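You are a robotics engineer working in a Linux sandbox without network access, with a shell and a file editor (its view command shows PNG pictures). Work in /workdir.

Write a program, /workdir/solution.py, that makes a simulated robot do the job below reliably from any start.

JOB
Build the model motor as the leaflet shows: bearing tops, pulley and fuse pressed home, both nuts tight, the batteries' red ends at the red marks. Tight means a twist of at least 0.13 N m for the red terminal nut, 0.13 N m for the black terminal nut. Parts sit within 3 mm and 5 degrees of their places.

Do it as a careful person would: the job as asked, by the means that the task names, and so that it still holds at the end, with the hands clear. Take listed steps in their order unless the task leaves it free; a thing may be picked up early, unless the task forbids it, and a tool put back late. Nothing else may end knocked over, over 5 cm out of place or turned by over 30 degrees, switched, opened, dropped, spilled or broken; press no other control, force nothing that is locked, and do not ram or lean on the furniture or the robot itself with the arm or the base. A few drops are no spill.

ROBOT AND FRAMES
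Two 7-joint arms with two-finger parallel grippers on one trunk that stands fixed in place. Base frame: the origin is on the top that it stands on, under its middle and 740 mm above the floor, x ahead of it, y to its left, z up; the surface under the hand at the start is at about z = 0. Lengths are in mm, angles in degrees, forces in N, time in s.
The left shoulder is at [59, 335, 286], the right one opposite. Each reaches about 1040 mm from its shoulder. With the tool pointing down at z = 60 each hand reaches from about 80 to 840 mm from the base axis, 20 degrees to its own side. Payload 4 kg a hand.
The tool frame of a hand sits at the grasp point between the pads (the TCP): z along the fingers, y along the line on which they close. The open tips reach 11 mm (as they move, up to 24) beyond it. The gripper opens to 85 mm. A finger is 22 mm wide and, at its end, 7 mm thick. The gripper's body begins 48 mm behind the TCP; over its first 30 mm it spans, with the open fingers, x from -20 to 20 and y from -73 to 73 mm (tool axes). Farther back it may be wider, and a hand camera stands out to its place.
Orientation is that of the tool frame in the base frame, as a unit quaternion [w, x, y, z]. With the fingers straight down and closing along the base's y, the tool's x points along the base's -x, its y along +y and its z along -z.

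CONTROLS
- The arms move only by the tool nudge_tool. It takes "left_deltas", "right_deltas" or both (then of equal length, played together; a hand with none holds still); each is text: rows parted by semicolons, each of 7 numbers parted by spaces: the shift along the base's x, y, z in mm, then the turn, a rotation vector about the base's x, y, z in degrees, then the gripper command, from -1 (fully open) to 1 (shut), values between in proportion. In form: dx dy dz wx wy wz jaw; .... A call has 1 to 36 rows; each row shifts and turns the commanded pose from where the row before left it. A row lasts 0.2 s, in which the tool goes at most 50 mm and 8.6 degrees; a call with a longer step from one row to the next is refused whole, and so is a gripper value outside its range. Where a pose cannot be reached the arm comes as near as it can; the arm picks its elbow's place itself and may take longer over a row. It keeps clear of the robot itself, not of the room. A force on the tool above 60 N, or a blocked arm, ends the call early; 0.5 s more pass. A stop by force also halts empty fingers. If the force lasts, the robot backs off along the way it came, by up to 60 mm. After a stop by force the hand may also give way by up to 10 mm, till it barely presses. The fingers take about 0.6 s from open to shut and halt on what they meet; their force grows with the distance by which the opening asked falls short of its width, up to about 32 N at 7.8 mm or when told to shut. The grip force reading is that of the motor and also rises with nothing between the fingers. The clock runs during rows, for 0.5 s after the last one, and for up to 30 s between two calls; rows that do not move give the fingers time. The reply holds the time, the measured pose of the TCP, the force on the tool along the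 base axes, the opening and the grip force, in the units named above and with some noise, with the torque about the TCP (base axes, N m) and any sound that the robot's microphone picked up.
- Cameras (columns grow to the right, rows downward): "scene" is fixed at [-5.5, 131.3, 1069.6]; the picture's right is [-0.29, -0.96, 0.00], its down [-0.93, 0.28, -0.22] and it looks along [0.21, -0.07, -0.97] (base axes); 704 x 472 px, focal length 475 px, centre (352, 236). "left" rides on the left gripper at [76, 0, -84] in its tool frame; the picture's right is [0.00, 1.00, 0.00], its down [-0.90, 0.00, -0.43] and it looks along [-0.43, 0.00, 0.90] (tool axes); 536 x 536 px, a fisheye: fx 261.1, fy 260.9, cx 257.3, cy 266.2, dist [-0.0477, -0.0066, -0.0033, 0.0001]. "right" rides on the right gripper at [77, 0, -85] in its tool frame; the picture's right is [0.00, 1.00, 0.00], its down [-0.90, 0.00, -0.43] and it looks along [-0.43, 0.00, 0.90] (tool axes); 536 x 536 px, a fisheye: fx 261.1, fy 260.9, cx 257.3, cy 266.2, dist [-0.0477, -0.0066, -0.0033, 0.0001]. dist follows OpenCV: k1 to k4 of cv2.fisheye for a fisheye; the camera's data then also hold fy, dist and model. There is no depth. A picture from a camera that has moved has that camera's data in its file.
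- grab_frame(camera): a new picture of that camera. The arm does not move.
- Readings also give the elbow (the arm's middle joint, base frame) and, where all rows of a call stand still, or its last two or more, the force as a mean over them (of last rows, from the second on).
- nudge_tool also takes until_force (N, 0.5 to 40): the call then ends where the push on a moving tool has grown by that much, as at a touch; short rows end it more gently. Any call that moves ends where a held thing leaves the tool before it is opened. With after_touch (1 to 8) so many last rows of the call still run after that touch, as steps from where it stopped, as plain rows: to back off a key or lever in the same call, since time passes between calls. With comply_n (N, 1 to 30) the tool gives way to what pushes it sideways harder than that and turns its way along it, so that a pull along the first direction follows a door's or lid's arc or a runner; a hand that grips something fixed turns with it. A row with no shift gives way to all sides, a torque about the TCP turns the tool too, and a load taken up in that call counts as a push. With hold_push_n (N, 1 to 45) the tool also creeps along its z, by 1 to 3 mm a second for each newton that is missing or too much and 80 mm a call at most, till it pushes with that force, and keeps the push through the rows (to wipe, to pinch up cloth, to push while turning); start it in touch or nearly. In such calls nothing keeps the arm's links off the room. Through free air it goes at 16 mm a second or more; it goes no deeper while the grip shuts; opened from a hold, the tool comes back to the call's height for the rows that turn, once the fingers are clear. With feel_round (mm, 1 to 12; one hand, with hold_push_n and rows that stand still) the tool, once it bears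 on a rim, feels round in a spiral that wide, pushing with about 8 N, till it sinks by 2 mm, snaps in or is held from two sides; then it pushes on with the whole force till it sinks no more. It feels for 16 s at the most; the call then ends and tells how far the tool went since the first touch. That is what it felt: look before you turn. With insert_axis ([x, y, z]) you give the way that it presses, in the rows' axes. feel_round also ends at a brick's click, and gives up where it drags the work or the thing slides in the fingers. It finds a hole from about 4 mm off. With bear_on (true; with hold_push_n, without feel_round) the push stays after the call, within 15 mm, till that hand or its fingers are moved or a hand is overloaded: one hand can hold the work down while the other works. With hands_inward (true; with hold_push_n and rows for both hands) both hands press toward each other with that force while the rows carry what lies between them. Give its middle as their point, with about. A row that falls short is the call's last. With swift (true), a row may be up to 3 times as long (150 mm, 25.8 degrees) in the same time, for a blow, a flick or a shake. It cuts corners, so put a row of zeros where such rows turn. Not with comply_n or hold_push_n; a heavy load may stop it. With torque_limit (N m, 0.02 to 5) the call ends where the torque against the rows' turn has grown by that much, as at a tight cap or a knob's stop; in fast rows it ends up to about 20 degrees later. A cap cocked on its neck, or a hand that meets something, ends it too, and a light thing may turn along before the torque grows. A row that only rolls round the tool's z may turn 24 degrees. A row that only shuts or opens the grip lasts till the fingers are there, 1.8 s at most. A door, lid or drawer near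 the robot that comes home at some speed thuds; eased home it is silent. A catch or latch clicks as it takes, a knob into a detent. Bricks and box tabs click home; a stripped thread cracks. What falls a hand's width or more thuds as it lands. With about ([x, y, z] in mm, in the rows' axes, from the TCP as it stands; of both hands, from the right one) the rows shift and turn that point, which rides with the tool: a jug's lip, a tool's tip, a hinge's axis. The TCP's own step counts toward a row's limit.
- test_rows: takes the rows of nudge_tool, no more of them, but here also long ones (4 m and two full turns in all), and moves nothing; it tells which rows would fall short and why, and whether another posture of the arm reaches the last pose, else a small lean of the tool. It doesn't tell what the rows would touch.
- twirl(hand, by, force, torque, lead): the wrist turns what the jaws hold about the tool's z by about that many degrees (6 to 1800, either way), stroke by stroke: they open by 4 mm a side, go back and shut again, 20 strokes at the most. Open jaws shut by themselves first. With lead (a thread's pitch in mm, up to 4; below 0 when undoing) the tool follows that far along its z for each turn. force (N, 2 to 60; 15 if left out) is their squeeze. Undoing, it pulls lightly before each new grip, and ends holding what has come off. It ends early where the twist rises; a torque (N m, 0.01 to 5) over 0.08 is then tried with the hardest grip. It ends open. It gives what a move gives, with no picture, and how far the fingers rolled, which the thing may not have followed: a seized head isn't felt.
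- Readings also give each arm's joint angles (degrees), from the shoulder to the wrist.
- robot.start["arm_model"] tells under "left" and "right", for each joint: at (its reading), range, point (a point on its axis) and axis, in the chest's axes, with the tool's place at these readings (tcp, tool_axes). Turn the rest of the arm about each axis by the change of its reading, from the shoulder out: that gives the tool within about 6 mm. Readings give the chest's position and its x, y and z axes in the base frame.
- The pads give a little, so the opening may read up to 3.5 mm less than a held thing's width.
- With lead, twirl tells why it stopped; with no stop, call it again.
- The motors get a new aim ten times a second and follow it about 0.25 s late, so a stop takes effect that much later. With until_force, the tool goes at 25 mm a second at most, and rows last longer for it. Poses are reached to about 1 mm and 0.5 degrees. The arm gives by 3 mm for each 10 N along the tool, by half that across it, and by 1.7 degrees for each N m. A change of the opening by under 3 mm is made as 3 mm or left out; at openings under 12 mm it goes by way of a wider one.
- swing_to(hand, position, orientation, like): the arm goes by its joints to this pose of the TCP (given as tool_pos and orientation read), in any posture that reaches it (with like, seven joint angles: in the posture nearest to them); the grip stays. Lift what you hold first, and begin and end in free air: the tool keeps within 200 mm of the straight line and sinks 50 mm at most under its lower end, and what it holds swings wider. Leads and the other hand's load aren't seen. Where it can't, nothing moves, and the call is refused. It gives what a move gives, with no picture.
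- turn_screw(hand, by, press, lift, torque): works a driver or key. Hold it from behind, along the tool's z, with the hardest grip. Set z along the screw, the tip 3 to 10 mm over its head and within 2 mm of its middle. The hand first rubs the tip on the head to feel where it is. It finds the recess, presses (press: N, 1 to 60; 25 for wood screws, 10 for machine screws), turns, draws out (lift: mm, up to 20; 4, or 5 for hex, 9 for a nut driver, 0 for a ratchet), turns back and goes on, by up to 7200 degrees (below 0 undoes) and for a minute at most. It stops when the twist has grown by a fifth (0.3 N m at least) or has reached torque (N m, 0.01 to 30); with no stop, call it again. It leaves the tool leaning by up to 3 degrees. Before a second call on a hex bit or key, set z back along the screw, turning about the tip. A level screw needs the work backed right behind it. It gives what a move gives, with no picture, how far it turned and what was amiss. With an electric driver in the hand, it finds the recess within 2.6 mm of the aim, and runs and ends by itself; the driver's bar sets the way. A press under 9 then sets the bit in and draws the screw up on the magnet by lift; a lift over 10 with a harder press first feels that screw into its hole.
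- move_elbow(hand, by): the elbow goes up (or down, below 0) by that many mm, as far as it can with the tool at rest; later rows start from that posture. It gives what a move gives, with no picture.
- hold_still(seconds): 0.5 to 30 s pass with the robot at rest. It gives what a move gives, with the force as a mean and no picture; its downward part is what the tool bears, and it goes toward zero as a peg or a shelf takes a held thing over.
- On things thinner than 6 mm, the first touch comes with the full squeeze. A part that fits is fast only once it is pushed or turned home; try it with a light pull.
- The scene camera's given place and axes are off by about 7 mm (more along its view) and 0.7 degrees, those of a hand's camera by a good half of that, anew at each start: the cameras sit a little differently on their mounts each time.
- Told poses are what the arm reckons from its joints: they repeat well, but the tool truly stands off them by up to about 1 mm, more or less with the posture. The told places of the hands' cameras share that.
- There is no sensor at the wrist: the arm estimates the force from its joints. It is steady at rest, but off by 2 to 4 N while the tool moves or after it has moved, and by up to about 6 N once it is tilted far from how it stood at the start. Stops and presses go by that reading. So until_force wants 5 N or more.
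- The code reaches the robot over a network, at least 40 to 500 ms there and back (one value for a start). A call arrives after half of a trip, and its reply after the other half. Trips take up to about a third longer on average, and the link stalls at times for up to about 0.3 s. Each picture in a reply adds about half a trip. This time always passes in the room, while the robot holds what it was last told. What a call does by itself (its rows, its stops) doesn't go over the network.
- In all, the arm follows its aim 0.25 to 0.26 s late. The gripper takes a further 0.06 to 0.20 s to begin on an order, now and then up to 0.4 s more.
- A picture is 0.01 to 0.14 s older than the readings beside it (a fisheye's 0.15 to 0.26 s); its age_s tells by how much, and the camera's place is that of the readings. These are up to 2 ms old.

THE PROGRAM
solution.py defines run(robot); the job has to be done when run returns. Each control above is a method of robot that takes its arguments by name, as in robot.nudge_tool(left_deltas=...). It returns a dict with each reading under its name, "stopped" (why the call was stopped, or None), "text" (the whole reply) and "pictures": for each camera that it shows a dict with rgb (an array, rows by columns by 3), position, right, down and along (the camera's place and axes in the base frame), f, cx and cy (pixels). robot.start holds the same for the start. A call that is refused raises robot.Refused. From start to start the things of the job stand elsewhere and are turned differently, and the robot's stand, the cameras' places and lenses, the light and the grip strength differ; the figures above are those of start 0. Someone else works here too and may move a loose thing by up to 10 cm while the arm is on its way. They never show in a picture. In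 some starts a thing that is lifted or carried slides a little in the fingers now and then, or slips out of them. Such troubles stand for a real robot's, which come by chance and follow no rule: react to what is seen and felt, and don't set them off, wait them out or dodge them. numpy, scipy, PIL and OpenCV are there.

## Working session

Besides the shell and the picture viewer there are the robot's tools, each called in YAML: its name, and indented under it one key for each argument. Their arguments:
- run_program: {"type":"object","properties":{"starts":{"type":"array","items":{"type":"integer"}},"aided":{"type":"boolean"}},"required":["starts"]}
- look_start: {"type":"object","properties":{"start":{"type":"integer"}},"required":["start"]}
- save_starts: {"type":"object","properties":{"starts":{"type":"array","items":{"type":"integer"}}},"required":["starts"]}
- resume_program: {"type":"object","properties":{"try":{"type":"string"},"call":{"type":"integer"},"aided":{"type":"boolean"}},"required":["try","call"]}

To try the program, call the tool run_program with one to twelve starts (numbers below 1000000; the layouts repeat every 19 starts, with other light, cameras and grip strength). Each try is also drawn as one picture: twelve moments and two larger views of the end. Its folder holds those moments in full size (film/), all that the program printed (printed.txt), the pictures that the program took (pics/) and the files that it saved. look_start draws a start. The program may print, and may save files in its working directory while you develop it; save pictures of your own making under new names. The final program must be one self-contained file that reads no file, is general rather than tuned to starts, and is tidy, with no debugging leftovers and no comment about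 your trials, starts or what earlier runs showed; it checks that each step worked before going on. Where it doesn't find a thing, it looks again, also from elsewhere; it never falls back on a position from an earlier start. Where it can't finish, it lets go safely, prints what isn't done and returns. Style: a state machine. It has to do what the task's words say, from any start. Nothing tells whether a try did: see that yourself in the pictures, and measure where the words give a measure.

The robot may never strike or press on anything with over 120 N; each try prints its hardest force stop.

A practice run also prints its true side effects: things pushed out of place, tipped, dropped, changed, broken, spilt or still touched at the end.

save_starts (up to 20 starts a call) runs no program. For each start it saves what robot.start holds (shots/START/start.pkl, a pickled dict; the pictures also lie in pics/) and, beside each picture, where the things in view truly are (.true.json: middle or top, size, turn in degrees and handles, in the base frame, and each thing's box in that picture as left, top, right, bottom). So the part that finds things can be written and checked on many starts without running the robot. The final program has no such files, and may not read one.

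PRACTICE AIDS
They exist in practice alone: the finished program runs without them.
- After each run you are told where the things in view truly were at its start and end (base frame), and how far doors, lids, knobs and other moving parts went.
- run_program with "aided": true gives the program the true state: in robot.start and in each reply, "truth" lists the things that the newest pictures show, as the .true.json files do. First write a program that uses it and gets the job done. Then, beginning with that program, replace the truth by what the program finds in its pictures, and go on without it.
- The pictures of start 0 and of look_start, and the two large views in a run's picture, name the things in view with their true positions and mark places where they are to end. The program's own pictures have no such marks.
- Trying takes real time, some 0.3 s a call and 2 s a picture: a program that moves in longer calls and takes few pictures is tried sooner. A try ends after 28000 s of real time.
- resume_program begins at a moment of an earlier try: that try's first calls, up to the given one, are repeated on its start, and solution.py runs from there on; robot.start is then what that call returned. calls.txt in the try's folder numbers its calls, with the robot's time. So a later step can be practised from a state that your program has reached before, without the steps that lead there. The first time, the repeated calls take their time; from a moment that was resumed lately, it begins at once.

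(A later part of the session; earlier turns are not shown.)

```bash
cd /workdir && cat src/k_job.py
```

```text
# ---------------------------------------------------------------------------
# The job: a state machine whose states are methods that return the next state
# ---------------------------------------------------------------------------

SURVEYS = [
    [(340, 130), (130, 150), (320, 360), (340, -130), (130, -150), (320, -360), (330, -590), (150, -530)],
    [(430, 270), (230, 260), (160, 480), (400, 0), (430, -270), (220, -270), (230, -470), (430, -500)],
    [(520, 350), (330, 520), (60, 200), (150, 0), (60, -200), (520, -350), (250, -740), (500, -680)],
]
ATTEMPTS, LANDED, THIN = 10, 1.7, 8.0


class Job:
    def __init__(self, robot):
        self.sounds = []
        self.arms = [Arm(robot, name, self.sounds) for name in ("left", "right")]
        self.room = Room(self.arms)
        self.bench = Bench(self.room)
        self.fast, self.failures, self.hints = set(), Counter(), []
        self.step = self.part = self.plan = self.held = self.last_seen = self.spot = None
        self.sights, self.regrasps = [], Counter()

    def run(self, state):
        while state is not None:
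            trace('state', self, state)
            try:
                state = state()
            except Trouble as trouble:
                name = self.step.name if self.step else "looking"
                print(f"{name}: {trouble}")
                trace('TROUBLE', trouble)
                self.failures[name] += 1
                state = self.recover if self.failures[name] < ATTEMPTS else self.finish

    def is_done(self, step):
        return step.name in self.bench.built and (step.finish is None or step.name in self.fast)

    # Finding the kit

    def survey(self):
        """Map the table, find the base, and calibrate both hand cameras on it."""
        bench = self.bench
        bench.views = []
        for places in SURVEYS:
            bench.sweep(places)
            if bench.views:
                self.room.measure(bench.views)
                if bench.find_base(bench.views):
                    break
        else:
            raise Trouble("the base is not to be seen")
        for arm in sorted(self.arms, key=self.room.is_parked):
            bench.calibrate(arm)
        bench.sweep([p for p in SURVEYS[0] if all(np.hypot(*(v.eye[:2] - p)) > 110 for v in bench.views)])
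        self.room.measure(bench.views)
        bench.seek()
        bench.map_ground()
        return self.take_stock

    def take_stock(self):
        """Make sure of every loose part, looking near the hints and then all over for missing ones."""
        bench = self.bench
        if self.step is not None:
            bench.beds = BEDS if self.failures[self.step.name] > 2 else BEDS[:2]
        places = [hint[:2] + by for hint in self.hints for by in ((0, 0), (-50, 50), (40, -60))]
        places += [place for survey in SURVEYS[1:] + SURVEYS[:1] for place in survey]
        for _ in range(50):
            trace('stock', [(p.kind.name, round(p.score, 2), np.round(p.middle)) for p in bench.loose if p.score < SURE], [k.name for k in bench.missing()])
            doubtful = [part for part in bench.loose if part.score < SURE]
            if doubtful:
                bench.examine(doubtful[0])
            elif bench.missing() and places:
                bench.sweep(places[:3], 220)
                places = places[3:]
            else:
                break
            bench.seek()
        bench.views = []
        return self.choose

    # Taking a part

    def choose(self):
        """Take the next step of the leaflet, and the loose part that suits it best."""
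        if "pop" in self.sounds:
            self.fast -= {step.name for step in STEPS if step.finish != "tighten"}
        self.sounds.clear()
        self.step = next((step for step in STEPS if not self.is_done(step)), None)
        if self.step is None:
            return self.inspect
        if self.step.name in self.bench.built:
            return getattr(self, self.step.finish)
        if self.bench.is_pinned(self.step):
            return self.finish
        parts = [part for part in self.bench.loose if part.kind is self.step.kind]
        if not parts:
            self.failures[self.step.name] += 1
            self.bench.decoys = [decoy for decoy in self.bench.decoys if decoy.misses >= 2]
            raise Trouble("the part has not been found")
        plans = [(plan_carry(part.kind, pick_station(self.bench, part), seat_station(self.bench, self.step, part),
                             self.arms), part) for part in parts]
        self.plan, self.part = min(plans, key=lambda p: (p[0].cost if p[0] else 99) + 3 * p[1].misses
                                   - 200 * self.bench.on_base(p[1].middle))
        return self.sight

    def sight(self):
        """Look at the part with the hand that is to take it, from another side than that hand will hover on.

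        If no hand is chosen yet, look from three sides."""
        bench, part, plan, view = self.bench, self.part, self.plan, None
        if plan is not None:
            tool = backed(plan.pick.frame @ plan.grasp, HOVER)
            ray, yaw = unit(part.middle - (tool @ plan.arm.mount)[:3, 3]), heading(tool[:3, 1]) - 90
            rotations = [downward(yaw + a, lean) for a in (0, 30, -30) for lean in (12, 0, 20, 30, -10)]
            view = bench.look_at(part.middle, 165, [plan.arm], [r for r in rotations if slope(r @ SIGHT, ray) > 15])
        self.sights = [view]
        if view is None:
            view = bench.look_at(part.middle, 165, rotations=[downward(yaw, 12) for yaw in range(0, 360, 30)])
            self.sights = bench.look_twice(part.middle, earlier=filter(None, [view]))
        self.refind()
        return self.prepare

    def refind(self):
        bench, part = self.bench, self.part
        floor, others = bench.floor_at(part.middle), bench.blockers(part)
        found = identify(part.kind, self.sights, part.middle, floor, others, part.frame, part.trust)
        trace('refind', found and (round(found.score, 2), np.round(found.middle, 1), np.round(gap(part.kind.nearest(found.frame, part.frame), part.frame), 1), round(part.kind.foot(found.frame), 1)))
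        if found is None or found.score < 0.4:
            bench.loose.remove(part)
            bench.decoys.append(part)
            self.hints = [part.middle]
            raise Trouble("the part is not where it was")
        part.frame = part.kind.nearest(steady(part.kind, self.sights, found.frame, others), part.frame)
        trace('part', part)

    def prepare(self):
        """Plan the carry: straight to the seat, or first to a spot where the part can be taken better."""
        bench, part, step = self.bench, self.part, self.step
        source = pick_station(bench, part, bench.clutter(self.sights[0], part.middle))
        toll = 0.8 + self.regrasps[step.name]
        if toll > ATTEMPTS:
            raise Trouble("no grasp is good enough")
        self.plan, direct = plan_route(bench, part, source, seat_station(bench, step, part), toll)
        if self.plan is None:
            part.bumps = NOTHING
            raise Trouble("there is no way to take the part")
        self.spot = None if direct else self.plan.place
        trace('plan', self.plan.arm.name, round(self.plan.cost, 2), round(self.plan.width, 1), round(self.plan.pick.opening), [round(slope(-(s.frame @ self.plan.grasp)[:3, 2])) for s in (self.plan.pick, self.plan.place)], np.round(self.plan.grasp[:3, 3], 1), '' if direct else 'STAGE')
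        return self.approach

    def approach(self):
        """Hover over the part and measure it from there; plan again if it lies otherwise."""
        part, plan, arm = self.part, self.plan, self.plan.arm
        self.room.rise(arm)
        arm.open_to(FULL_OPENING if plan.pick.opening > 60 else 60)
        self.room.travel(arm, backed(plan.pick.frame @ plan.grasp, HOVER), plan.pick.joints)
        self.sights.append(arm.look())
        self.refind()
        distance, angle = gap(part.kind.nearest(part.frame, plan.pick.frame), plan.pick.frame)
        if max(distance / 3.5, angle / 8) < len(self.sights) / 2:
            return self.pick
        if len(self.sights) > 5:
            raise Trouble("the pictures do not agree on how the part lies")
        return self.prepare

    def pick(self):
        """Lower the fingers round the part and close them on it."""
        part, plan, arm = self.part, self.plan, self.plan.arm
        frame = part.kind.nearest(part.frame, plan.pick.frame)
        tool = frame @ plan.grasp
        arm.open_to(plan.pick.opening)
        arm.slide(backed(tool, 30))
        if arm.probe(tool, 3.0) or np.ptp(part.cloud[:, 2]) < THIN and arm.probe(shifted(tool, -9 * EZ), 0.8):
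            trace('touched', np.round(apply(inverse(tool), arm.tool[:3, 3]), 1), overlap(arm.tool, plan.width, part.cloud), arm.lowest(arm.tool))
            if min(overlap(arm.tool, plan.width, part.cloud), part.cloud[:, 2].max() - arm.lowest(arm.tool)) < 3.2:
                part.bumps = np.vstack([part.bumps, apply(arm.tool, finger_ends(plan.pick.opening))])
                arm.slide(backed(arm.tool, HOVER), 8)
                raise Trouble("a finger met something on its way down")
            arm.nudge([np.r_[EZ, 0, 0, 0]])
        arm.open_to(0)
        trace('closed', arm.width, plan.width, np.round(apply(inverse(tool), arm.tool[:3, 3]), 1))
        if not plan.width - 4 < arm.width < plan.width + 2:
            self.miss()
        self.held = self.measure_grasp(frame)
        self.bench.loose.remove(part)
        self.hints = [part.middle]
        arm.load = apply(self.held, corners(part.kind.shape.low, part.kind.shape.high))
        trace('inhand', self)
        arm.slide(shifted(arm.tool, 25 * EZ), 6)
        return self.carry if self.spot is None else self.set_down

    def measure_grasp(self, frame):
        """How a part that lay at a frame sits in the hand, from a picture taken before it is lifted."""
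        arm, kind = self.plan.arm, self.part.kind
        held, view = inverse(arm.tool) @ frame, arm.look()
        held[1, 3] = inverse(self.plan.grasp)[1, 3]
        found = max((fit(kind.shape, arm.tool @ held, [view], (1.2, 0.3, 0.1, 0.3, 0.3, 0.3), widths,
                         basis=arm.tool[:3, :3]) for widths in ((5, 3.5, 2.5, 1.5), (2.5, 2, 1.5))),
                    key=lambda f: f.support)
        trace('grasp', round(found.support, 2), np.round(apply(inverse(arm.tool) @ found.frame, kind.shape.middle) - apply(held, kind.shape.middle), 2))
        if found.support < 0.3 and not self.part.misses:
            self.miss()
        return inverse(arm.tool) @ found.frame if found.support > 0.45 else held

    def miss(self):
        """Let go after a grasp that failed; what is missed twice with empty fingers is no part."""
        part, arm = self.part, self.plan.arm
        part.misses += 1 if arm.width < 3 else 0.1
        if arm.width > self.plan.width + 2:
            part.bumps = np.vstack([part.bumps] + [apply(arm.tool, finger_ends(arm.width, back)) for back in (0, 3)])
        arm.open_to(self.plan.pick.opening)
        arm.slide(backed(arm.tool, HOVER), 8)
        if part.misses >= 2:
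            self.bench.loose.remove(part)
            self.bench.decoys.append(part)
        raise Trouble("the fingers did not close on the part")

    # Carrying it

    def holds(self):
        return self.held is not None and self.plan.arm.width > 2.5

    def check_hold(self, view, way=-EZ, most=13):
        """Make sure that the part is still held, and note how far it has slid that way in the fingers."""
        arm, kind = self.plan.arm, self.part.kind
        self.hints = [self.hints[0], (self.hints[0] + arm.tool[:3, 3]) / 2, arm.tool[:3, 3]]
        if not self.holds():
            raise Trouble("the part has slipped out of the fingers")
        before = arm.tool @ self.held
        slides = np.r_[0, 3:most + 1:2]
        fits = [fit(kind.shape, shifted(before, slide * way), [view], (0.3, 0.3, 1 if slide else 0.3, 0.3, 0.3, 0.3),
                    (2.5, 2, 1.5), self.bench.blockers()) for slide in slides]
        merits = [f.support * (0.3 + np.mean(colouring(f) + [0.5])) for f in fits]
        best = fits[np.argmax(merits * (1 - 0.05 * np.sqrt(slides)))]
        slide = (apply(best.frame, kind.shape.middle) - apply(before, kind.shape.middle)) @ way
        trace('hold', ' '.join(f'{f.support:.2f}' for f in fits), round(slide, 1))
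        if best.support > 0.42 and slide > 1.8:
            self.held = inverse(arm.tool) @ shifted(before, slide * way)
            arm.load = apply(self.held, corners(kind.shape.low, kind.shape.high))
        trace('inhand', self)

    def seated(self):
        """The tool's pose with the held part in its seat."""
        goal, kind = self.bench.goal(self.step), self.step.kind
        if kind.round_axis is not None:
            goal = kind.spun(goal, (self.plan.arm.tool @ self.held)[:3, 1])
        return goal @ inverse(self.held)

    def observe(self):
        """Measure the held part and the base in one picture; tells whether the base is still there."""
        arm = self.plan.arm
        view = arm.look()
        self.check_hold(view)
        return self.bench.track_base([view], [(self.step.kind.shape, arm.tool @ self.held, 1.0)])

    def stand_at(self, station):
        """Where the hand, holding the part as it does, best stands at a station; None if nowhere."""
        arm, grasp = self.plan.arm, inverse(self.held)
        bearing = Bearing(grasp[:3, :3], self.plan.width, grasp[None, :3, 3], np.zeros(1))
        found = station.stands(bearing, [arm], np.inf).get(arm)
        return found and found[1][0]

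    def carry(self):
        """Take the part over its seat and line it up."""
        arm, step, plan = self.plan.arm, self.step, self.plan
        hover = shifted(plan.place.frame @ plan.grasp, -self.bench.way(step) * (step.depth + 7))
        self.room.travel(arm, self.room.raised(arm, hover), plan.place.joints)
        if not self.observe():
            self.bench.regain_base()
            raise Trouble("the base has been moved")
        arm.slide(shifted(self.seated(), -self.bench.way(step) * (step.depth + 8)), 12)
        return self.insert

    def set_down(self):
        """Stand the held part on a free spot, to take it again from there."""
        bench, part, arm = self.bench, self.part, self.plan.arm
        stations = (table_station(bench, part, lying(part.kind, rest, spot), floor) for floor in (0.5, -20)
                    for rest in [part.frame[:3, :3]] + part.kind.stands for spot in bench.free_spots(part, 6))
        stand, self.spot = self.spot or next(filter(None, map(self.stand_at, stations)), None), None
        if stand is None:
            raise Trouble("there is no free spot to set the part down")
        self.regrasps[self.step.name] += 1
        self.room.travel(arm, self.room.raised(arm, stand.frame @ inverse(self.held)), stand.joints)
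        self.check_hold(arm.look())
        tool = stand.frame @ inverse(self.held)
        arm.slide(shifted(tool, 22 * EZ))
        arm.probe(shifted(tool, -4 * EZ))
        part.frame = arm.tool @ self.held
        trace('set', part.kind.foot(part.frame))
        bench.loose.append(Part(part.kind, shifted(part.frame, -part.kind.foot(part.frame) * EZ), trust=1.15))
        self.let_go(stand.opening)
        return self.choose

    def let_go(self, opening):
        arm = self.plan.arm
        arm.open_to(opening)
        arm.load, self.held, self.hints = NOTHING, None, []
        with suppress(Trouble):
            arm.slide(backed(arm.tool, 25), 6)

    # Putting it in place

    def insert(self):
        """Slide the part in, feeling for the opening if it lands on the rim."""
        arm, step, way = self.plan.arm, self.step, self.bench.way(self.step)
        if not self.observe():
            raise Trouble("the base is not to be seen")
        arm.slide(shifted(self.seated(), -way * (step.depth + 3)), 2)
        trace('lined', np.round(arm.tool[:3, 3] - self.seated()[:3, 3] + way * (step.depth + 3), 2))
        self.sounds.clear()
        methods = {PULLEY: self.thread_on, RED_NUT: self.start_nut, BLACK_NUT: self.start_nut, FUSE: self.plug_in}
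        if not methods.get(step.kind, self.lower_in)(arm, way):
            arm.slide(shifted(arm.tool, -way * (step.depth + 8)), 3)
            raise Trouble("the part would not go in")
        if "snap" in self.sounds:
            self.fast.add(step.name)
        self.last_seen = arm.tool @ self.held
        self.bench.built[step.name] = step.seat
        self.let_go(max(self.plan.place.opening, arm.width))
        return self.verify

    def shortfall(self, expected):
        """How far the held part is from its seat; if that is not as expected, it may have slid."""
        arm, way = self.plan.arm, self.bench.way(self.step)
        excess = (self.seated() - arm.tool)[:3, 3] @ way - expected
        if not -3 < excess < LANDED or not self.holds():
            self.check_hold(arm.look(), -EZ * np.sign(excess), abs(excess) + 1)
        trace('short', round((self.seated() - arm.tool)[:3, 3] @ way, 1), 'of', self.step.depth, np.round((arm.tool - self.seated())[:2, 3], 2))
        return (self.seated() - arm.tool)[:3, 3] @ way

    def lower_in(self, arm, way):
        step = self.step
        arm.probe(shifted(self.seated(), way * (-step.drop or 3)), 1.5)
        short = self.shortfall(step.drop)
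        for spiral, enough in ((2.5, step.drop + LANDED), (4, max(step.depth - 3.5, step.drop + LANDED))):
            if short > enough and "snap" not in self.sounds:
                arm.nudge([np.zeros(6)] * 3, hold_push_n=PRESS if step.finish else 8, feel_round=spiral,
                          insert_axis=way.tolist())
                short = self.shortfall(step.drop)
        if "snap" in self.sounds:
            return True
        if not -4 < short < max(min(step.depth - 3, 7), step.drop + LANDED):
            return False
        if step.finish == "press":
            arm.probe(shifted(arm.tool, 24 * way), force=PRESS)
        return True

    def thread_on(self, arm, way):
        """Slide the pulley over the shaft's end with a push too light to move the base."""
        step, bend = self.step, np.zeros(3)
        across = np.array([np.cross(way, EZ), EZ])
        for offset in ((0, 0), (0, 0), (0, 1), (0, -1), (1, 0), (-1, 0), (0, 2), (0, -2), (1.5, 1.5), (-1.5, 1.5),
                       (1.5, -1.5), (-1.5, -1.5)):
            line = shifted(self.seated(), bend + offset @ across)
            arm.slide(shifted(line, -way * (step.depth + 3)), 2)
            arm.probe(shifted(line, -way * step.drop))
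            miss = arm.tool[:3, 3] - line[:3, 3]
            trace('short', round(-miss @ way, 1), 'of', step.depth, offset, np.round(across @ miss, 2))
            if -miss @ way < 5.5:
                return True
            if self.shortfall(0) < step.depth - 2.5:
                bend += offset @ across + miss - way * (miss @ way)
        return False

    def plug_in(self, arm, way):
        """Push the fuse down over the middle of its slot, and then beside that, till it snaps in and stays."""
        step = self.step
        for offset in ((0, 0), (0, 1.6), (0, -1.6), (1.4, 0.4), (-1.4, 0.4)):
            line = shifted(self.seated(), self.bench.base.frame[:3, :2] @ offset)
            arm.slide(shifted(line, -way * (step.depth + 6)), 2)
            if arm.probe(shifted(line, -way * 2), 1.5):
                trace('plug', offset, np.round((arm.tool[:3, 3] - self.seated()[:3, 3]) @ self.bench.base.frame[:3, :3], 2))
                for _ in range(3):
                    arm.probe(shifted(arm.tool, 24 * way), force=PRESS)
                    trace('pushed', np.round((arm.tool[:3, 3] - self.seated()[:3, 3]) @ self.bench.base.frame[:3, :3], 2), self.sounds)
                    if self.sounds[-1:] != ["pop"] and ("snap" not in self.sounds or self.shortfall(0) < 4):
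                        break
            if "snap" in self.sounds:
                return True
            arm.slide(shifted(arm.tool, way * ((line - arm.tool)[:3, 3] @ way - step.depth - 6)), 2)
            self.check_hold(arm.look())
        return False

    def start_nut(self, arm, way):
        """Stand the nut on its stud and give it its first turn; one that finds no thread is upside down."""
        arm.probe(shifted(self.seated(), way))
        short = self.shortfall(self.step.depth)
        if short < 1:
            middle = pose(self.part.kind.shape.middle)
            flip = middle @ pose(rotation=ON_HEAD) @ inverse(middle)
            self.held, self.part.frame = self.held @ flip, self.part.frame @ flip
        if not 1 <= short < self.step.depth + 6:
            return False
        arm.twirl(360)
        return True

    def verify(self):
        """See from two sides, and in doubt from two more, that the step's part is in its seat."""
        bench, step = self.bench, self.step
        part, views = bench.placed(step), []
        top = np.array([*part.middle[:2], part.cloud[:, 2].max()])
        for _ in range(2):
            views = bench.look_twice(top, 160, views, bench.blockers(step)[1:] if top[2] < 50 else None)
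            if not bench.track_base(views):
                bench.regain_base()
            seated, found = bench.check(step, views, self.last_seen, self.is_done(step))
            if seated:
                return self.choose
        self.unbuild()
        if is_borne_out(found):
            bench.loose.append(Part(step.kind, found.frame, SURE))
        raise Trouble("the part is not in its seat")

    def unbuild(self):
        """Count the step's part as missing, and likely to lie near its seat."""
        self.hints = [self.bench.placed(self.step).middle]
        del self.bench.built[self.step.name]
        self.fast.discard(self.step.name)

    # Making it fast

    def bring_hand(self, stances, width):
        """Bring the handiest hand over the best of some tool poses, given in the base's frame."""
        bench, options = self.bench, []
        tools = [bench.base.frame @ stance for stance in stances]
        obstacles = bench.obstacles(tools[0][:3, 3], 230, self.step)
        clear = [min(hand_clearance(shifted(tool, z * EZ), width, obstacles) for z in (0, 15)) for tool in tools]
        for arm in self.arms:
            options += [(cost + self.room.is_parked(arm) / 2 - min(room, 6) / 3, arm, stance, joints)
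                        for stance, room, joints, cost in zip(stances, clear, *self.room.postures(arm, tools))
                        if room > 0.5 and np.isfinite(cost)]
        if not options:
            raise Trouble("no hand can get at the part")
        _, arm, stance, joints = min(options, key=lambda option: option[0])
        self.room.rise(arm)
        arm.open_to(max(width, 60))
        self.room.travel(arm, self.room.raised(arm, bench.base.frame @ stance), joints)
        if not bench.track_base([arm.look()]):
            bench.regain_base()
            raise Trouble("the base has been moved")
        arm.open_to(width)
        self.last_seen = bench.goal(self.step)
        return arm, bench.base.frame @ stance

    def press(self):
        """Press the part home with the tips of the shut fingers."""
        step = self.step
        place = [*self.bench.built[step.name][:2, 3], step.seat[2, 3] + step.kind.shape.high[2] + fingertip(0)]
        arm, tool = self.bring_hand([pose(place, downward(yaw)) for yaw in range(0, 360, 30)], 0)
        arm.slide(shifted(tool, 10 * EZ), 12)
        pressed = arm.probe(shifted(tool, -18 * EZ), force=PRESS)
        trace('pressed', pressed, arm.tool[2, 3] - tool[2, 3])
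        arm.slide(shifted(tool, 25 * EZ), 8)
        if not pressed:
            self.unbuild()
            raise Trouble("the fingertips met nothing")
        self.fast.add(step.name)
        return self.verify

    def pinch(self):
        """Squeeze the pulley home against the end of the commutator, so that the posts bear no load."""
        x, y, _ = apply(self.bench.built["armature"], (46.2 + HUB_SPAN / 2, 0, 0))
        stances = [pose((x, y + side * (PAD_HALF_WIDTH + 5.3), AXIS_Z - 7 + fingertip(HUB_SPAN)), downward(yaw))
                   for side in BOTH for yaw in (90, 270)]
        arm, tool = self.bring_hand(stances, HUB_SPAN + 14)
        outward = unit(np.cross(self.bench.way(self.step), EZ))
        outward *= np.sign(outward @ (tool[:3, 3] - self.last_seen[:3, 3]))
        for aside in (0, 0.8, 1.6):
            arm.slide(shifted(tool, 28 * EZ + aside * outward), 12)
            arm.probe(shifted(tool, aside * outward), 2.0)
            trace('pinch', aside, arm.tool[2, 3] - tool[2, 3], (arm.tool[:3, 3] - tool[:3, 3]) @ outward)
            if arm.tool[2, 3] < tool[2, 3] + 3:
                arm.open_to(HUB_SPAN - 9)
                break
        span = arm.width
        trace('span', span)
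        arm.open_to(HUB_SPAN + 14)
        arm.slide(shifted(arm.tool, 35 * EZ), 8)
        if "snap" not in self.sounds and abs(span - HUB_SPAN) > 0.8:
            self.failures[self.step.name] += 1
        else:
            self.fast.add(self.step.name)
        if self.failures[self.step.name] >= ATTEMPTS:
            raise Trouble("the pulley would not go home")
        return self.verify

    def tighten(self):
        """Run the nut down till it resists, and again to prove that it turns no further."""
        step = self.step
        place = [*step.seat[:2, 3], step.seat[2, 3] + 4.5 + fingertip(18)]
        arm, tool = self.bring_hand([pose(place, downward(yaw)) for yaw in range(0, 360, 30)], 28)
        arm.slide(shifted(tool, 22 * EZ), 12)
        arm.probe(tool, 2.0)
        for _ in range(6 if arm.tool[2, 3] < tool[2, 3] + 4 else 0):
            rolled, resisted = arm.twirl(1800)
            if resisted and rolled < 20:
                self.fast.add(step.name)
                break
        arm.slide(shifted(arm.tool, 30 * EZ), 8)
        if step.name not in self.fast:
            self.failures[step.name] += 2
        if self.failures[step.name] >= ATTEMPTS:
            raise Trouble("the nut would not come tight")
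        return self.verify

    # Troubles and the end

    def recover(self):
        """Lift the hands clear; go on with a part that is still held, else take stock again."""
        if self.held is not None and not self.holds():
            self.plan.arm.load, self.held = NOTHING, None
            self.regrasps.clear()
        for arm in self.arms:
            self.room.rise(arm)
        if not all(arm.calibrated for arm in self.arms):
            return self.survey
        if self.held is None:
            return self.take_stock
        return self.set_down

    def inspect(self):
        """Look the whole motor over; any step that is found amiss is taken up again."""
        bench, views = self.bench, []
        for _ in range(4):
            views += filter(None, [bench.look_at(bench.base.middle, 200, rotations=ALL_ROUND, unlike=views)])
        if not views or not bench.track_base(views):
            bench.regain_base()
            raise Trouble("the base has been moved")
        for step in STEPS:
            self.step, self.last_seen = step, bench.placed(step).frame
            if not bench.check(step, views, self.last_seen, True)[0]:
                self.verify()
        return self.finish

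    def finish(self):
        """Let go of anything still held, take the hands away, and say what is not done."""
        with suppress(Trouble):
            if self.holds():
                self.set_down()
        for arm in self.arms:
            with suppress(Trouble):
                if len(arm.load):
                    arm.probe(shifted(arm.tool, -EZ * (arm.lowest(arm.tool) + 3)), 8)
                    self.let_go(min(self.plan.width + 10, FULL_OPENING))
            with suppress(Trouble):
                self.room.park(arm)
        undone = [step.name for step in STEPS if not self.is_done(step)]
        print("Not done: " + ", ".join(undone) if undone else "The motor is built.")


def run(robot):
    job = Job(robot)
    job.run(job.survey)
```

```bash
cd /workdir && cat src/h_room.py src/e_kit.py; cat tmp/f129.py
```

```text
# ---------------------------------------------------------------------------
# Finding postures and ways that keep clear of the room
# ---------------------------------------------------------------------------

SWIVELS = np.array([0, 20, -20, 40, -40, 65, -65])
TRAVEL_HEIGHT, OWN_SPACE = 115.0, 570.0
LEAFLET_HALF, LEAFLET_LEAN = 210.0, 24.0
MAST = np.array([(-0.2 * z, 0, z, 55 if z < 100 else 27) for z in range(20, 700, 45)], float)
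SIGHT = turn(EY, -12) @ EZ


class Room:
    """The large obstacles: the table, the leaflet, the camera mast and the arms themselves."""

    def __init__(self, arms):
        self.arms = arms
        self.leaflet, self.leaflet_half = pose((445, 0, 0), turn(EY, LEAFLET_LEAN)), 1000.0
        self.sides, self.back = [-OWN_SPACE, OWN_SPACE], 620.0
        pedestals = [(*arm.kinematics.shoulder[:2], z, 50) for arm in arms for z in range(0, 300, 35)]
        self.fixed = np.vstack([MAST, pedestals])
        self.unreached = {arm: np.zeros((0, 7)) for arm in arms}

    def measure(self, views):
        """Find the table's edges and the leaflet's foot in the pictures."""
        grid = Grid((80, -1000), (760, 1000), 4)
        table, weights = grid.mosaic(views, 0, lambda v: v.likeness("table"))
        plain = cv2.morphologyEx(((table > 0.6) & (weights > 1e-3)).astype(np.uint8), cv2.MORPH_OPEN, np.ones((3, 3)))
        ys, xs = grid.places[0, plain.sum(0) > 12, 1], grid.places[plain.sum(1) > 12, 0, 0]
        if len(xs) and len(ys):
            self.sides = [min(ys[0] + 15, -OWN_SPACE), max(ys[-1] - 15, OWN_SPACE)]
            self.back = max(xs[-1] - 15, self.back)
        paper = grid.mosaic(views, 0, lambda v: v.likeness("cream"))[0] - table
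        best, kernel = 0.6, Grid((-80, -260), (80, 260), grid.cell)
        for yaw in range(-12, 13):
            across, along, _ = np.moveaxis(kernel.points(0) @ turn(EZ, yaw), 2, 0)
            sheet = (across > 0) & (across < 20) & (np.abs(along) < LEAFLET_HALF)
            around = (np.abs(across) < 20) & (np.abs(along) < LEAFLET_HALF + 30) & ~sheet
            match = cv2.filter2D(paper, -1, sheet / sheet.sum() - around / around.sum())
            match[(grid.places[..., 0] < 400) | (grid.places[..., 0] > self.back - 60)] = 0
            if match.max() > best:
                best, foot = match.max(), grid.points(0).reshape(-1, 3)[match.argmax()]
                self.leaflet = pose(foot, turn(EZ, yaw) @ turn(EY, LEAFLET_LEAN))
                self.leaflet_half = LEAFLET_HALF + 15

    def leeway(self, points):
        """How far points are from the leaflet and the walls."""
        local = apply(inverse(self.leaflet), points)
        leaflet = np.maximum(-local[..., 0], np.abs(local[..., 1]) - self.leaflet_half)
        walls_apart = np.minimum(points[..., 1] - self.sides[0], self.sides[1] - points[..., 1])
        return np.minimum(np.minimum(leaflet, walls_apart), self.back - points[..., 0])

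    def other(self, arm):
        return self.arms[1 - self.arms.index(arm)]

    @lru_cache(None)
    def parked(self, arm):
        """Tool pose and joint angles of an arm that waits at its side."""
        out = OWN_SPACE - 100 - abs(arm.kinematics.shoulder[1])
        place = arm.kinematics.shoulder * (1, 1, 0) + (np.sqrt(300 ** 2 - out ** 2), out * arm.side, 330)
        tool = pose(place, downward(180))
        return tool, arm.kinematics.postures(tool, 0)[0]

    def clearance(self, arm, joints, other_joints=None):
        """For each row of joint angles, the least distance to the large obstacles."""
        other = self.other(arm)
        centres, radii = arm.spheres(joints)
        theirs, their_radii = other.spheres(self.parked(other)[1] if other_joints is None else other_joints)
        least = np.minimum((self.leeway(centres) - radii).min(1), (centres[:, 13:, 2] - radii[13:] - 40).min(1))
        for mine, balls in ((slice(None, -5), self.fixed), (slice(None), np.column_stack([theirs[0], their_radii]))):
            distances = cdist(centres[:, mine].reshape(-1, 3), balls[:, :3]) - balls[:, 3]
            least = np.minimum(least, (distances.min(1).reshape(len(centres), -1) - radii[mine]).min(1))
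        return least

    def strain(self, arm, joints, other_joints=None):
        """A cost for postures near a joint's limit or an obstacle, with a straight elbow or wrist, with
        the wrist bent back and aside, behind the mast, or like one to which no way was found; inf if unusable."""
        slack = arm.kinematics.slack(joints).min(1)
        clear = self.clearance(arm, joints, other_joints)
        cost = (2 * np.maximum(1 - slack / 15, 0) + np.maximum(1 - clear / 40, 0) * 2
                + np.maximum(1 - np.abs(joints[:, [1, 5]]).max(1) / 25, 0)
                + np.maximum(1 - np.abs(joints[:, 5]) / 15, 0) * 0.7 + np.maximum(1 - joints[:, 3] / 45, 0) * 4
                + (joints[:, 5] < 10) * np.maximum(np.abs(joints[:, 4]) - 50, 0) / 25
                + np.maximum(joints[:, 0] - 105, 0) / 10
                + 4 * (cdist(joints, self.unreached[arm], "chebyshev") < 30).sum(1))
        return np.where((slack > 3) & (clear > 6), cost, np.inf)

    def raised(self, arm, tool):
        return shifted(tool, EZ * max(TRAVEL_HEIGHT - arm.lowest(tool), 0))

    def postures(self, arm, tools, other_joints=None):
        """For each tool pose the best joint angles and their cost; the way up from it counts too."""
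        highs = np.repeat([self.raised(arm, tool) for tool in tools], len(SWIVELS), 0)
        swivels = np.tile(SWIVELS, len(tools))
        joints = arm.kinematics.postures(np.repeat(tools, len(SWIVELS), 0), swivels)
        cost = np.full(len(joints), np.inf)
        good = np.flatnonzero(np.isfinite(joints).all(1))
        if len(good):
            cost[good] = self.strain(arm, joints[good], other_joints) + np.abs(swivels[good]) / 90
            good = np.flatnonzero(np.isfinite(cost))
        if len(good):
            high, error = arm.kinematics.follow(joints[good], highs[good], 4)
            cost[good] += np.where(error < 1, 0.3 * self.strain(arm, high, other_joints), np.inf)
        best = cost.reshape(len(tools), -1).argmin(1) + np.arange(len(tools)) * len(SWIVELS)
        return joints[best], cost[best]

    def can_back(self, arm, joints, tool, distance):
        """Whether the arm, in about this posture, reaches a pose and one further back along the fingers."""
        joints, error = arm.kinematics.follow([joints, joints], [tool, backed(tool, distance)], 4)
        return error.max() < 1 and np.isfinite(self.strain(arm, joints)).all()

    def swing_is_clear(self, arm, start, end):
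        path = np.linspace(start, end, 25)
        tools = arm.kinematics.forward(path)[0]
        places = tools[:, :3, 3]
        clear = self.clearance(arm, path, self.other(arm).joints)
        at_ends = clear[[0, -1]].min()
        return (min(arm.lowest(tool) for tool in tools) > TRAVEL_HEIGHT - 15
                and clear.min() > min(18, at_ends - 0.3 * abs(at_ends) - 1)
                and places[:, 2].min() > places[[0, -1], 2].min() - 40
                and np.linalg.norm(places - np.linspace(places[0], places[-1], 25), axis=1).max() < 180)

    def ways(self, arm, start, end):
        """Chains of postures that lead from start to end, the shorter ones first."""
        yield [end]
        if start[5] < 0:
            for lift in (10, 0, 18, 25, 35):
                yield [start + (0, -lift, 0, 0, 0, 22 - start[5], 0), end]
        tools = arm.kinematics.forward([start, end])[0]
        middle = arm.kinematics.forward((start + end) / 2)[0][0]
        places = [middle[:3, 3], tools[:, :3, 3].mean(0), *tools[:, :3, 3],
                  arm.kinematics.shoulder + (280, -60 * arm.side, -80)]
        for rise, place, rotation in itertools.product((40, 120, 220), places, (middle, tools[0], tools[1])):
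            via, cost = self.postures(arm, [pose(place + EZ * rise, rotation[:3, :3])], self.other(arm).joints)
            if np.isfinite(cost[0]):
                yield [via[0], end]
        chance, folded = np.random.default_rng(0), np.array([0, -1, 0, 1, 0, 0, 0])
        for spread in np.linspace(5, 40, 400):
            vias = np.linspace(start, end, 6)[[1, 4]] + spread * (chance.normal(size=(2, 7)) + folded)
            if (self.strain(arm, vias, self.other(arm).joints) < 1.5).all():
                yield [*vias, end]

    def swing(self, arm, joints):
        """Swing from where the arm is in free air to a posture in free air; failing that, from nearer home."""
        for _ in range(3):
            start = arm.joints
            clear = (way for way in self.ways(arm, start, joints)
                     if all(self.swing_is_clear(arm, a, b) for a, b in zip([arm.joints] + way, way)))
            for way in itertools.islice(clear, 5):
                with suppress(Refusal):
                    for via in way:
                        arm.swing(arm.kinematics.forward(via)[0][0], via)
                    return
            if np.abs(arm.joints - start).max() > 5 or not self.draw_back(arm):
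                break
        self.unreached[arm] = np.vstack([self.unreached[arm], joints])
        raise Refusal(f"there is no free way for the {arm.name} arm")

    def draw_back(self, arm):
        """Slide a raised hand a little way toward its parking place; tells whether there was room to."""
        way = self.parked(arm)[0][:3, 3] - arm.tool[:3, 3]
        tool = self.raised(arm, shifted(arm.tool, 60 * unit(way) + 20 * EZ))
        joints, error = arm.kinematics.follow(arm.joints, tool, 5)
        free = error[0] < 1 and np.isfinite(self.strain(arm, joints, self.other(arm).joints)[0])
        trace('draw back', free)
        if free:
            arm.slide(tool)
        return free

    def rise(self, arm):
        """Lift a hand to the travel height; where its joints give out, the tool is turned more upright."""
        for share in (0, 0.4, 1):
            with suppress(Overreach):
                if arm.lowest(arm.tool) < TRAVEL_HEIGHT - 2:
                    arm.slide(self.raised(arm, uprighted(arm.tool, share)))
                return
        raise Trouble(f"the {arm.name} hand cannot be lifted")

    def is_parked(self, arm):
        return gap(arm.tool, self.parked(arm)[0])[0] < 10

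    def park(self, arm):
        if not self.is_parked(arm):
            self.rise(arm)
            self.swing(arm, self.parked(arm)[1])

    def travel(self, arm, tool, joints, alone=True):
        """Up, across and down to a tool pose, with the other arm out of the way."""
        if alone:
            self.park(self.other(arm))
        self.rise(arm)
        self.swing(arm, arm.kinematics.follow(joints, self.raised(arm, tool), 5)[0][0])
        if arm.lowest(tool) < TRAVEL_HEIGHT - 2:
            arm.slide(tool)

    def viewpoints(self, arm, point, distance, rotations):
        """(cost, tool pose, joint angles) for each way to look at a point, the cheapest first."""
        tools = [pose(point - rotation @ (distance * SIGHT + arm.mount[:3, 3]), rotation) for rotation in rotations]
        joints, costs = self.postures(arm, tools)
        found = [(cost + np.abs(q - arm.joints).max() / 150 + slope(-tool[:3, :3] @ SIGHT) / 20, tool, q)
                 for cost, tool, q in zip(costs, tools, joints) if np.isfinite(cost)]
        return sorted(found, key=lambda entry: entry[0])


# ---------------------------------------------------------------------------
# The kit: its parts, how they may lie and be held, and the steps of the leaflet
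# ---------------------------------------------------------------------------

TABLE, TRAY, PLATE = 0.0, 5.0, 14.0
FLOOR = (TABLE + TRAY) / 2
AXIS_Y, AXIS_Z = 26.0, 57.7
BOTH = (-1, 1)

UPRIGHT = np.eye(3)
ON_FACE, ON_EDGE, ON_HEAD = turn(EY, 90), turn(EX, 90), turn(EX, 180)
HALF_TURNS = [UPRIGHT, turn(EZ, 180)]
FLIPS = HALF_TURNS + [turn(EX, 180), turn(EY, 180)]


# The pads close along one axis on the box between the x, y and z bounds, all taken in the axes of basis.
Grip = namedtuple("Grip", "axis x y z basis", defaults=(UPRIGHT,))


class Kind:
    """A kind of part.

    grips: the places where the pads may close on it; rests: the ways in which it may lie;
    alike: turns about its middle that leave it the same; round_axis: the axis about which any turn
    leaves it the same; stands: the rests in which it may be set down to be taken from above;
    rigour: over 1 for a kind that is easily confused with other things, as a bearing top is with a label."""

    def __init__(self, name, colour, solids, grips, rests, alike=(UPRIGHT,), round_axis=None, spacing=1.2,
                 stands=(UPRIGHT,), rigour=1.0):
        self.name, self.colour, self.shape, self.rigour = name, colour, Shape(solids, spacing), rigour
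        self.grips = [Grip(*grip) for grip in grips]
        self.rests, self.round_axis, self.stands = rests, round_axis, list(stands)
        self.waist = min(min(self.shape.high - self.shape.low) / 2, 16)
        middle = pose(self.shape.middle)
        self.alike = [middle @ pose(rotation=r) @ inverse(middle) for r in alike]

    @cached_property
    def lies(self):
        """For each rest, frames turned all ways about the vertical, the coloured faces over the origin."""
        step = min(np.degrees(3 * self.shape.spacing / self.shape.radius), 10)
        anchor = self.shape.skin[0][self.shape.skin[2] == self.colour].mean(0)
        lies = []
        for rest in self.rests:
            first = self.resting(rest, (0, 0, 0))
            first = shifted(first, -apply(first, anchor) * (1, 1, 0))
            same = [gap(self.nearest(pose(rotation=turn(EZ, a)) @ first, first), first)[1] < 1 for a in (90, 180)]
            span = 1 if same[0] else 180 if same[1] else 360
            lies.append([pose(rotation=turn(EZ, yaw)) @ first for yaw in ticks(0, span, step)])
        return lies

    def spins(self, frame):
        """The frame turned about the part's round axis, if it has one; a lying part keeps y near level."""
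        if self.round_axis is None:
            return [frame]
        axis, angles = frame[:3, :3] @ self.round_axis, range(0, 360, 15)
        if abs(axis[2]) < 0.9:
            frame = self.spun(frame, np.cross(EZ, axis))
            angles = [a + b for a in (0, 180) for b in (0, 4, -4, 8, -8, 15, -15, 24, -24)]
        return [frame @ pose(rotation=turn(self.round_axis, angle)) for angle in angles]

    def variants(self, frame):
        """All frames that describe the part standing at this frame."""
        return [spin for a in self.alike for spin in self.spins(frame @ a)]

    def spun(self, frame, y):
        """The frame turned about the round axis till its y axis is nearest to y."""
        local = y @ frame[:3, :3]
        angle = np.degrees(np.arctan2(np.cross(EY, local) @ self.round_axis, local[1]))
        return frame @ pose(rotation=turn(self.round_axis, angle))

    def nearest(self, frame, goal):
        """Of all frames that describe the part standing at frame, the one most like goal."""
        frames = [frame @ a for a in self.alike]
        if self.round_axis is not None:
            frames = [self.spun(f, goal[:3, 1]) for f in frames]
        return min(frames, key=lambda f: gap(f, goal)[1])

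    def steadied(self, frame, most=12):
        """The frame with its lean taken out, or None if the part leans by more than most."""
        lean = frame[2, :3]
        if self.round_axis is not None and abs(lean @ self.round_axis) < 0.7:
            upward = unit(lean - self.round_axis * (lean @ self.round_axis))
        else:
            upward = np.round(0.7 * lean)
        if not upward.any() or slope(lean, upward) > most:
            return None
        middle = pose(self.shape.middle)
        return frame @ middle @ twist(np.r_[0, 0, 0, np.cross(upward, lean)]) @ inverse(middle)

    def foot(self, frame):
        """The height of the part's lowest point."""
        return float((self.shape.cloud @ frame[2, :3]).min() + frame[2, 3])

    def resting(self, rotation, position):
        """The frame of the part with its middle over a position and its lowest point on it."""
        drop = self.foot(pose(rotation=rotation))
        return pose(np.array(position, float) - [*(rotation @ self.shape.middle)[:2], drop], rotation)


def yoke_side(s):
    return ([Box((-19.8, 19.8), (35.5 * s, 38.2 * s), (0, 45), "steel"),
             Box((-17.8, 17.8), (22.5 * s, 33.5 * s), (3.2, 28.5), "dark")]
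            + walls((0, 28 * s), (35.6, 11), 1.7, (3.2, 37.8), "dark"))


def magnet(name, colour):
    bounds = (-17, 17), (-5, 5), (0, 30)
    return Kind(name, colour, [Box(*bounds, colour)], [(1, *bounds), (0, *bounds)],
                [UPRIGHT, ON_EDGE, ON_FACE], FLIPS)


def nut(name, colour):
    return Kind(name, colour,
                [Cylinder(2, (0, 3.2), 6, colour), Cylinder(2, (3.2, 14.4), 9.3, colour),
                 disc((0, 0, 14.4), 2.6, EZ, "hole"), disc((0, 0, 0), 2.6, -EZ, "hole")],
                [(1, (0, 0), (-9.3, 9.3), (3.2, 14.4))],
                [UPRIGHT, ON_FACE, turn(EY, 45), turn(EY, 135), ON_HEAD], round_axis=EZ, spacing=1.0,
                stands=[UPRIGHT, ON_FACE])


def corner_grip(angle):
    """A grip across a diagonal of the fuse, to get it out of a narrow place."""
    basis = turn(EY, -angle)
    x, _, z = (np.array([(9.4 * np.sign(angle), 0, 12.2), (-7.3 * np.sign(angle), 0, -6.6)]) @ basis).T
    return 0, sorted(x), (-1.5, 1.5), (z.mean() - 0.5, z.mean() + 0.5), basis


BASE = Kind(
    "base", "cream",
    [Box((-107.5, 107.5), (-74.5, 74.5), (0, PLATE), "cream", 8)]
    + walls((-24, AXIS_Y), (41, 78), 2.4, (PLATE, 18), "cream")
    + [wall for s in BOTH for wall in walls((62 * s, AXIS_Y), (10.8, 24.8), 2.7, (PLATE, 23), "cream")]
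    + [wall for y in (62, -10) for wall in walls((32, y), (17, 17), 2.4, (PLATE, 18), "cream")]
    + [Cylinder(2, (PLATE, 67), 2.3, "metal", (32, y, 0)) for y in (62, -10)]
    + [wall for x in (-68, -6) for wall in walls((x, -52), (52.4, 28), 2.4, (PLATE, 22.6), "dark")]
    + [Box((x - 26.2, x + 26.2), (-66, -38), (PLATE, PLATE + 0.3), "dark") for x in (-68, -6)]
    + walls((56, -52), (15.6, 4.2), 2.5, (PLATE, 21.7), "dark")
    + [disc((52, 62, PLATE), 4.8, EZ, "red"), disc((52, -10, PLATE), 4.8, EZ, "dark")],
    [], [UPRIGHT], spacing=2.5)
YOKE = Kind("yoke", "steel", [Box((-19.8, 19.8), (-35.5, 35.5), (0, 3.2), "steel")] + yoke_side(1) + yoke_side(-1),
            [(1, (-20, 20), (-38.3, 38.3), (0, 45)), (1, (-19, 19), (20.8, 38.3), (3, 38)),
             (0, (-19.8, 19.8), (21, 38), (3, 38))],
            [UPRIGHT, ON_FACE, ON_EDGE, ON_HEAD], HALF_TURNS, spacing=1.8, stands=[UPRIGHT, ON_FACE])
RED_MAGNET, BLUE_MAGNET = magnet("red magnet", "red"), magnet("blue magnet", "blue")
POST = Kind("bearing post", "blue",
            [Box((-5, 5), (-12, 12), (0, 9.2), "blue"), Box((-7, 7), (-16, 16), (9.2, 40.3), "blue")]
            + [Box((-7, 7), (3.2 * s, 16 * s), (40.3, 47), "blue") for s in BOTH]
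            + [Cylinder(2, (47, 52.8), 2.1, "blue", (0, 10 * s, 0)) for s in BOTH],
            [(axis, (-7, 7), (-16, 16), (9.2, 47)) for axis in (0, 1)],
            [UPRIGHT, ON_FACE, ON_EDGE], HALF_TURNS)
ARMATURE = Kind("armature", "copper",
                [Cylinder(0, (-47, 110), 2.8, "metal"), Cylinder(0, (-18, 18), 18.9, "core"),
                 Cylinder(0, (-22, 22), 13.5, "copper"), Cylinder(0, (22, 46.2), 3.9, "sleeve"),
                 Cylinder(0, (46.2, 66.2), 7.9, "copper"), Cylinder(0, (-28, -25), 6, "white"),
                 Cylinder(0, (73.5, 76.5), 6, "white"), Cylinder(0, (94.5, 96.5), 5, "metal")],
                [(1, (46.2, 66.2), (-7.9, 7.9), (0, 0))],
                [UPRIGHT, turn(EY, 8)], round_axis=EX, spacing=1.5)
TOP = Kind("bearing top", "white",
           [Box((-6.5, 6.5), (-16.3, 16.3), (0, 12), "white", 4.7)]
           + [disc((0, 10 * s, 6 + 6 * t), 2.25, t * EZ, "hole") for s in BOTH for t in BOTH],
           [(1, (-2, 2), (-16.3, 16.3), (0, 12)), (0, (-6.5, 6.5), (-11, 11), (0, 12))],
           [UPRIGHT, ON_FACE], FLIPS, spacing=1.0, rigour=1.35)
PULLEY = Kind("pulley", "orange",
              [Cylinder(2, (0, 3.5), 16, "orange"), Cylinder(2, (3.5, 9.7), 13, "orange"),
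               Cylinder(2, (9.7, 13.2), 16, "orange"), disc((0, 0, 13.2), 3.4, EZ, "hole"),
               disc((0, 0, 0), 3.4, -EZ, "hole")],
              [(1, (0, 0), (-16, 16), (0, 13.2))], [UPRIGHT, ON_FACE], [UPRIGHT, ON_HEAD], EZ,
              stands=[ON_FACE])
HOLDER = Kind("brush holder", "brown",
              walls((0, 0), (5.8, 5.8), 5.1, (0, 48), "brown")
              + [Box((-4, 4), (8, 19.8), (39.5, 47.3), "brass"), Box((-3, 3), (19.8, 27), (40.5, 46.6), "dark")],
              [(0, (-8, 8), (-8, 8), (0, 48)), (1, (-8, 8), (-8, 8), (0, 38))],
              [UPRIGHT, ON_FACE, ON_FACE.T, ON_EDGE, turn(EX, -65), ON_HEAD], stands=[UPRIGHT, ON_FACE])
RED_NUT, BLACK_NUT = nut("red nut", "red"), nut("black nut", "dark")
FUSE = Kind("fuse", "yellow",
            [Box((-9.4, 9.4), (-3, 3), (0, 12.2), "yellow"), Box((-7.3, 7.3), (-1.5, 1.5), (-6.6, 0), "metal")],
            [(axis, (-9.4, 9.4), (-3, 3), (0, 12.2)) for axis in (0, 1)]
            + [(2, (-7.3, 7.3), (-2, 2), (-6.6, 12.2))] + [corner_grip(s * a) for a in (30, 48, 66) for s in BOTH],
            [ON_EDGE, UPRIGHT, ON_HEAD, ON_FACE], HALF_TURNS, spacing=0.8, stands=[ON_EDGE, ON_FACE])
BATTERY = Kind("battery", "green",
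               [Cylinder(0, (-23.4, 11.3), 12.9, "green"), Cylinder(0, (11.3, 23.4), 12.9, "red"),
                Cylinder(0, (23.4, 25.8), 2.5, "metal")],
               [(1, (-23, 23), (-13, 13), (0, 0))], [UPRIGHT, ON_FACE.T], round_axis=EX, spacing=1.5)

# From the commutator's rear end to the outer face of a pulley that is home.
HUB_SPAN = 63.9

# The two stands that hold the armature in its tray, in the frame of the armature lying on them.
STANDS = Shape([Box((x - 4, x + 4), (-15, 15), (-24, 5), "dark") for x in (-36, 86)])

# seat: the part's frame on the base; depth: how far it slides in, along way; host: the step whose
# part takes it; finish: what is still to be done once it is there; drop: how far short of its
# seat it is let go.
Step = namedtuple("Step", "name kind seat depth host finish way drop", defaults=(None, None, -EZ, 0.0))

STEPS = [
    Step("yoke", YOKE, pose((-24, AXIS_Y, PLATE)), 4.0),
    Step("red magnet", RED_MAGNET, pose((-24, AXIS_Y + 28, 42.7)), 9.3, "yoke"),
    Step("blue magnet", BLUE_MAGNET, pose((-24, AXIS_Y - 28, 42.7)), 9.3, "yoke"),
    Step("rear post", POST, pose((-62, AXIS_Y, 14.3)), 9.0),
    Step("front post", POST, pose((62, AXIS_Y, 14.3)), 9.0),
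    Step("armature", ARMATURE, pose((-24.2, AXIS_Y, AXIS_Z)), 6.5),
    Step("rear bearing top", TOP, pose((-62, AXIS_Y, 61.5)), 6.0, "rear post", "press"),
    Step("front bearing top", TOP, pose((62, AXIS_Y, 61.5)), 6.0, "front post", "press"),
    Step("pulley", PULLEY, pose((72.5, AXIS_Y, AXIS_Z), ON_FACE), 13.0, "armature", "pinch", -EX, 1.5),
    Step("red side brush holder", HOLDER, pose((32, 62, PLATE), turn(EZ, 180)), 53.0),
    Step("black side brush holder", HOLDER, pose((32, -10, PLATE)), 53.0),
    Step("red nut", RED_NUT, pose((32, 62, 62)), 5.0, None, "tighten"),
    Step("black nut", BLACK_NUT, pose((32, -10, 62)), 5.0, None, "tighten"),
    Step("fuse", FUSE, pose((56, -52, 21.7)), 6.6, None, "press"),
    Step("rear battery", BATTERY, pose((-68.6, -52, 27.2)), 8.4, drop=2.0),
    Step("front battery", BATTERY, pose((-6.6, -52, 27.2)), 8.4, drop=2.0),
]
STEP = {step.name: step for step in STEPS}
from zoom import *
import core
def tr(*a):
    if a[0] in('first','stop'): print('   ',*a)
core.trace=tr
for run,call in [a.split(':') for a in sys.argv[1:]]:
    job,n=dev.load(run,int(call)); print(run,n)
    b=job.bench; room=job.room; t=time.time()
    step=STEP['fuse']; part=[p for p in b.loose if p.kind is FUSE][0]
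    plan,direct=plan_route(b,part,pick_station(b,part,b.clutter(job.sights[0],part.middle)),seat_station(b,step,part),0.8+job.regrasps['fuse'])
    print(plan.arm.name,round(plan.cost,2),round(plan.width,1),[round(slope(-(s.frame@plan.grasp)[:3,2])) for s in (plan.pick,plan.place)],np.round(plan.grasp[:3,:],1).tolist(),np.round(plan.place.frame[2,:3]),direct,round(time.time()-t),'s')
```

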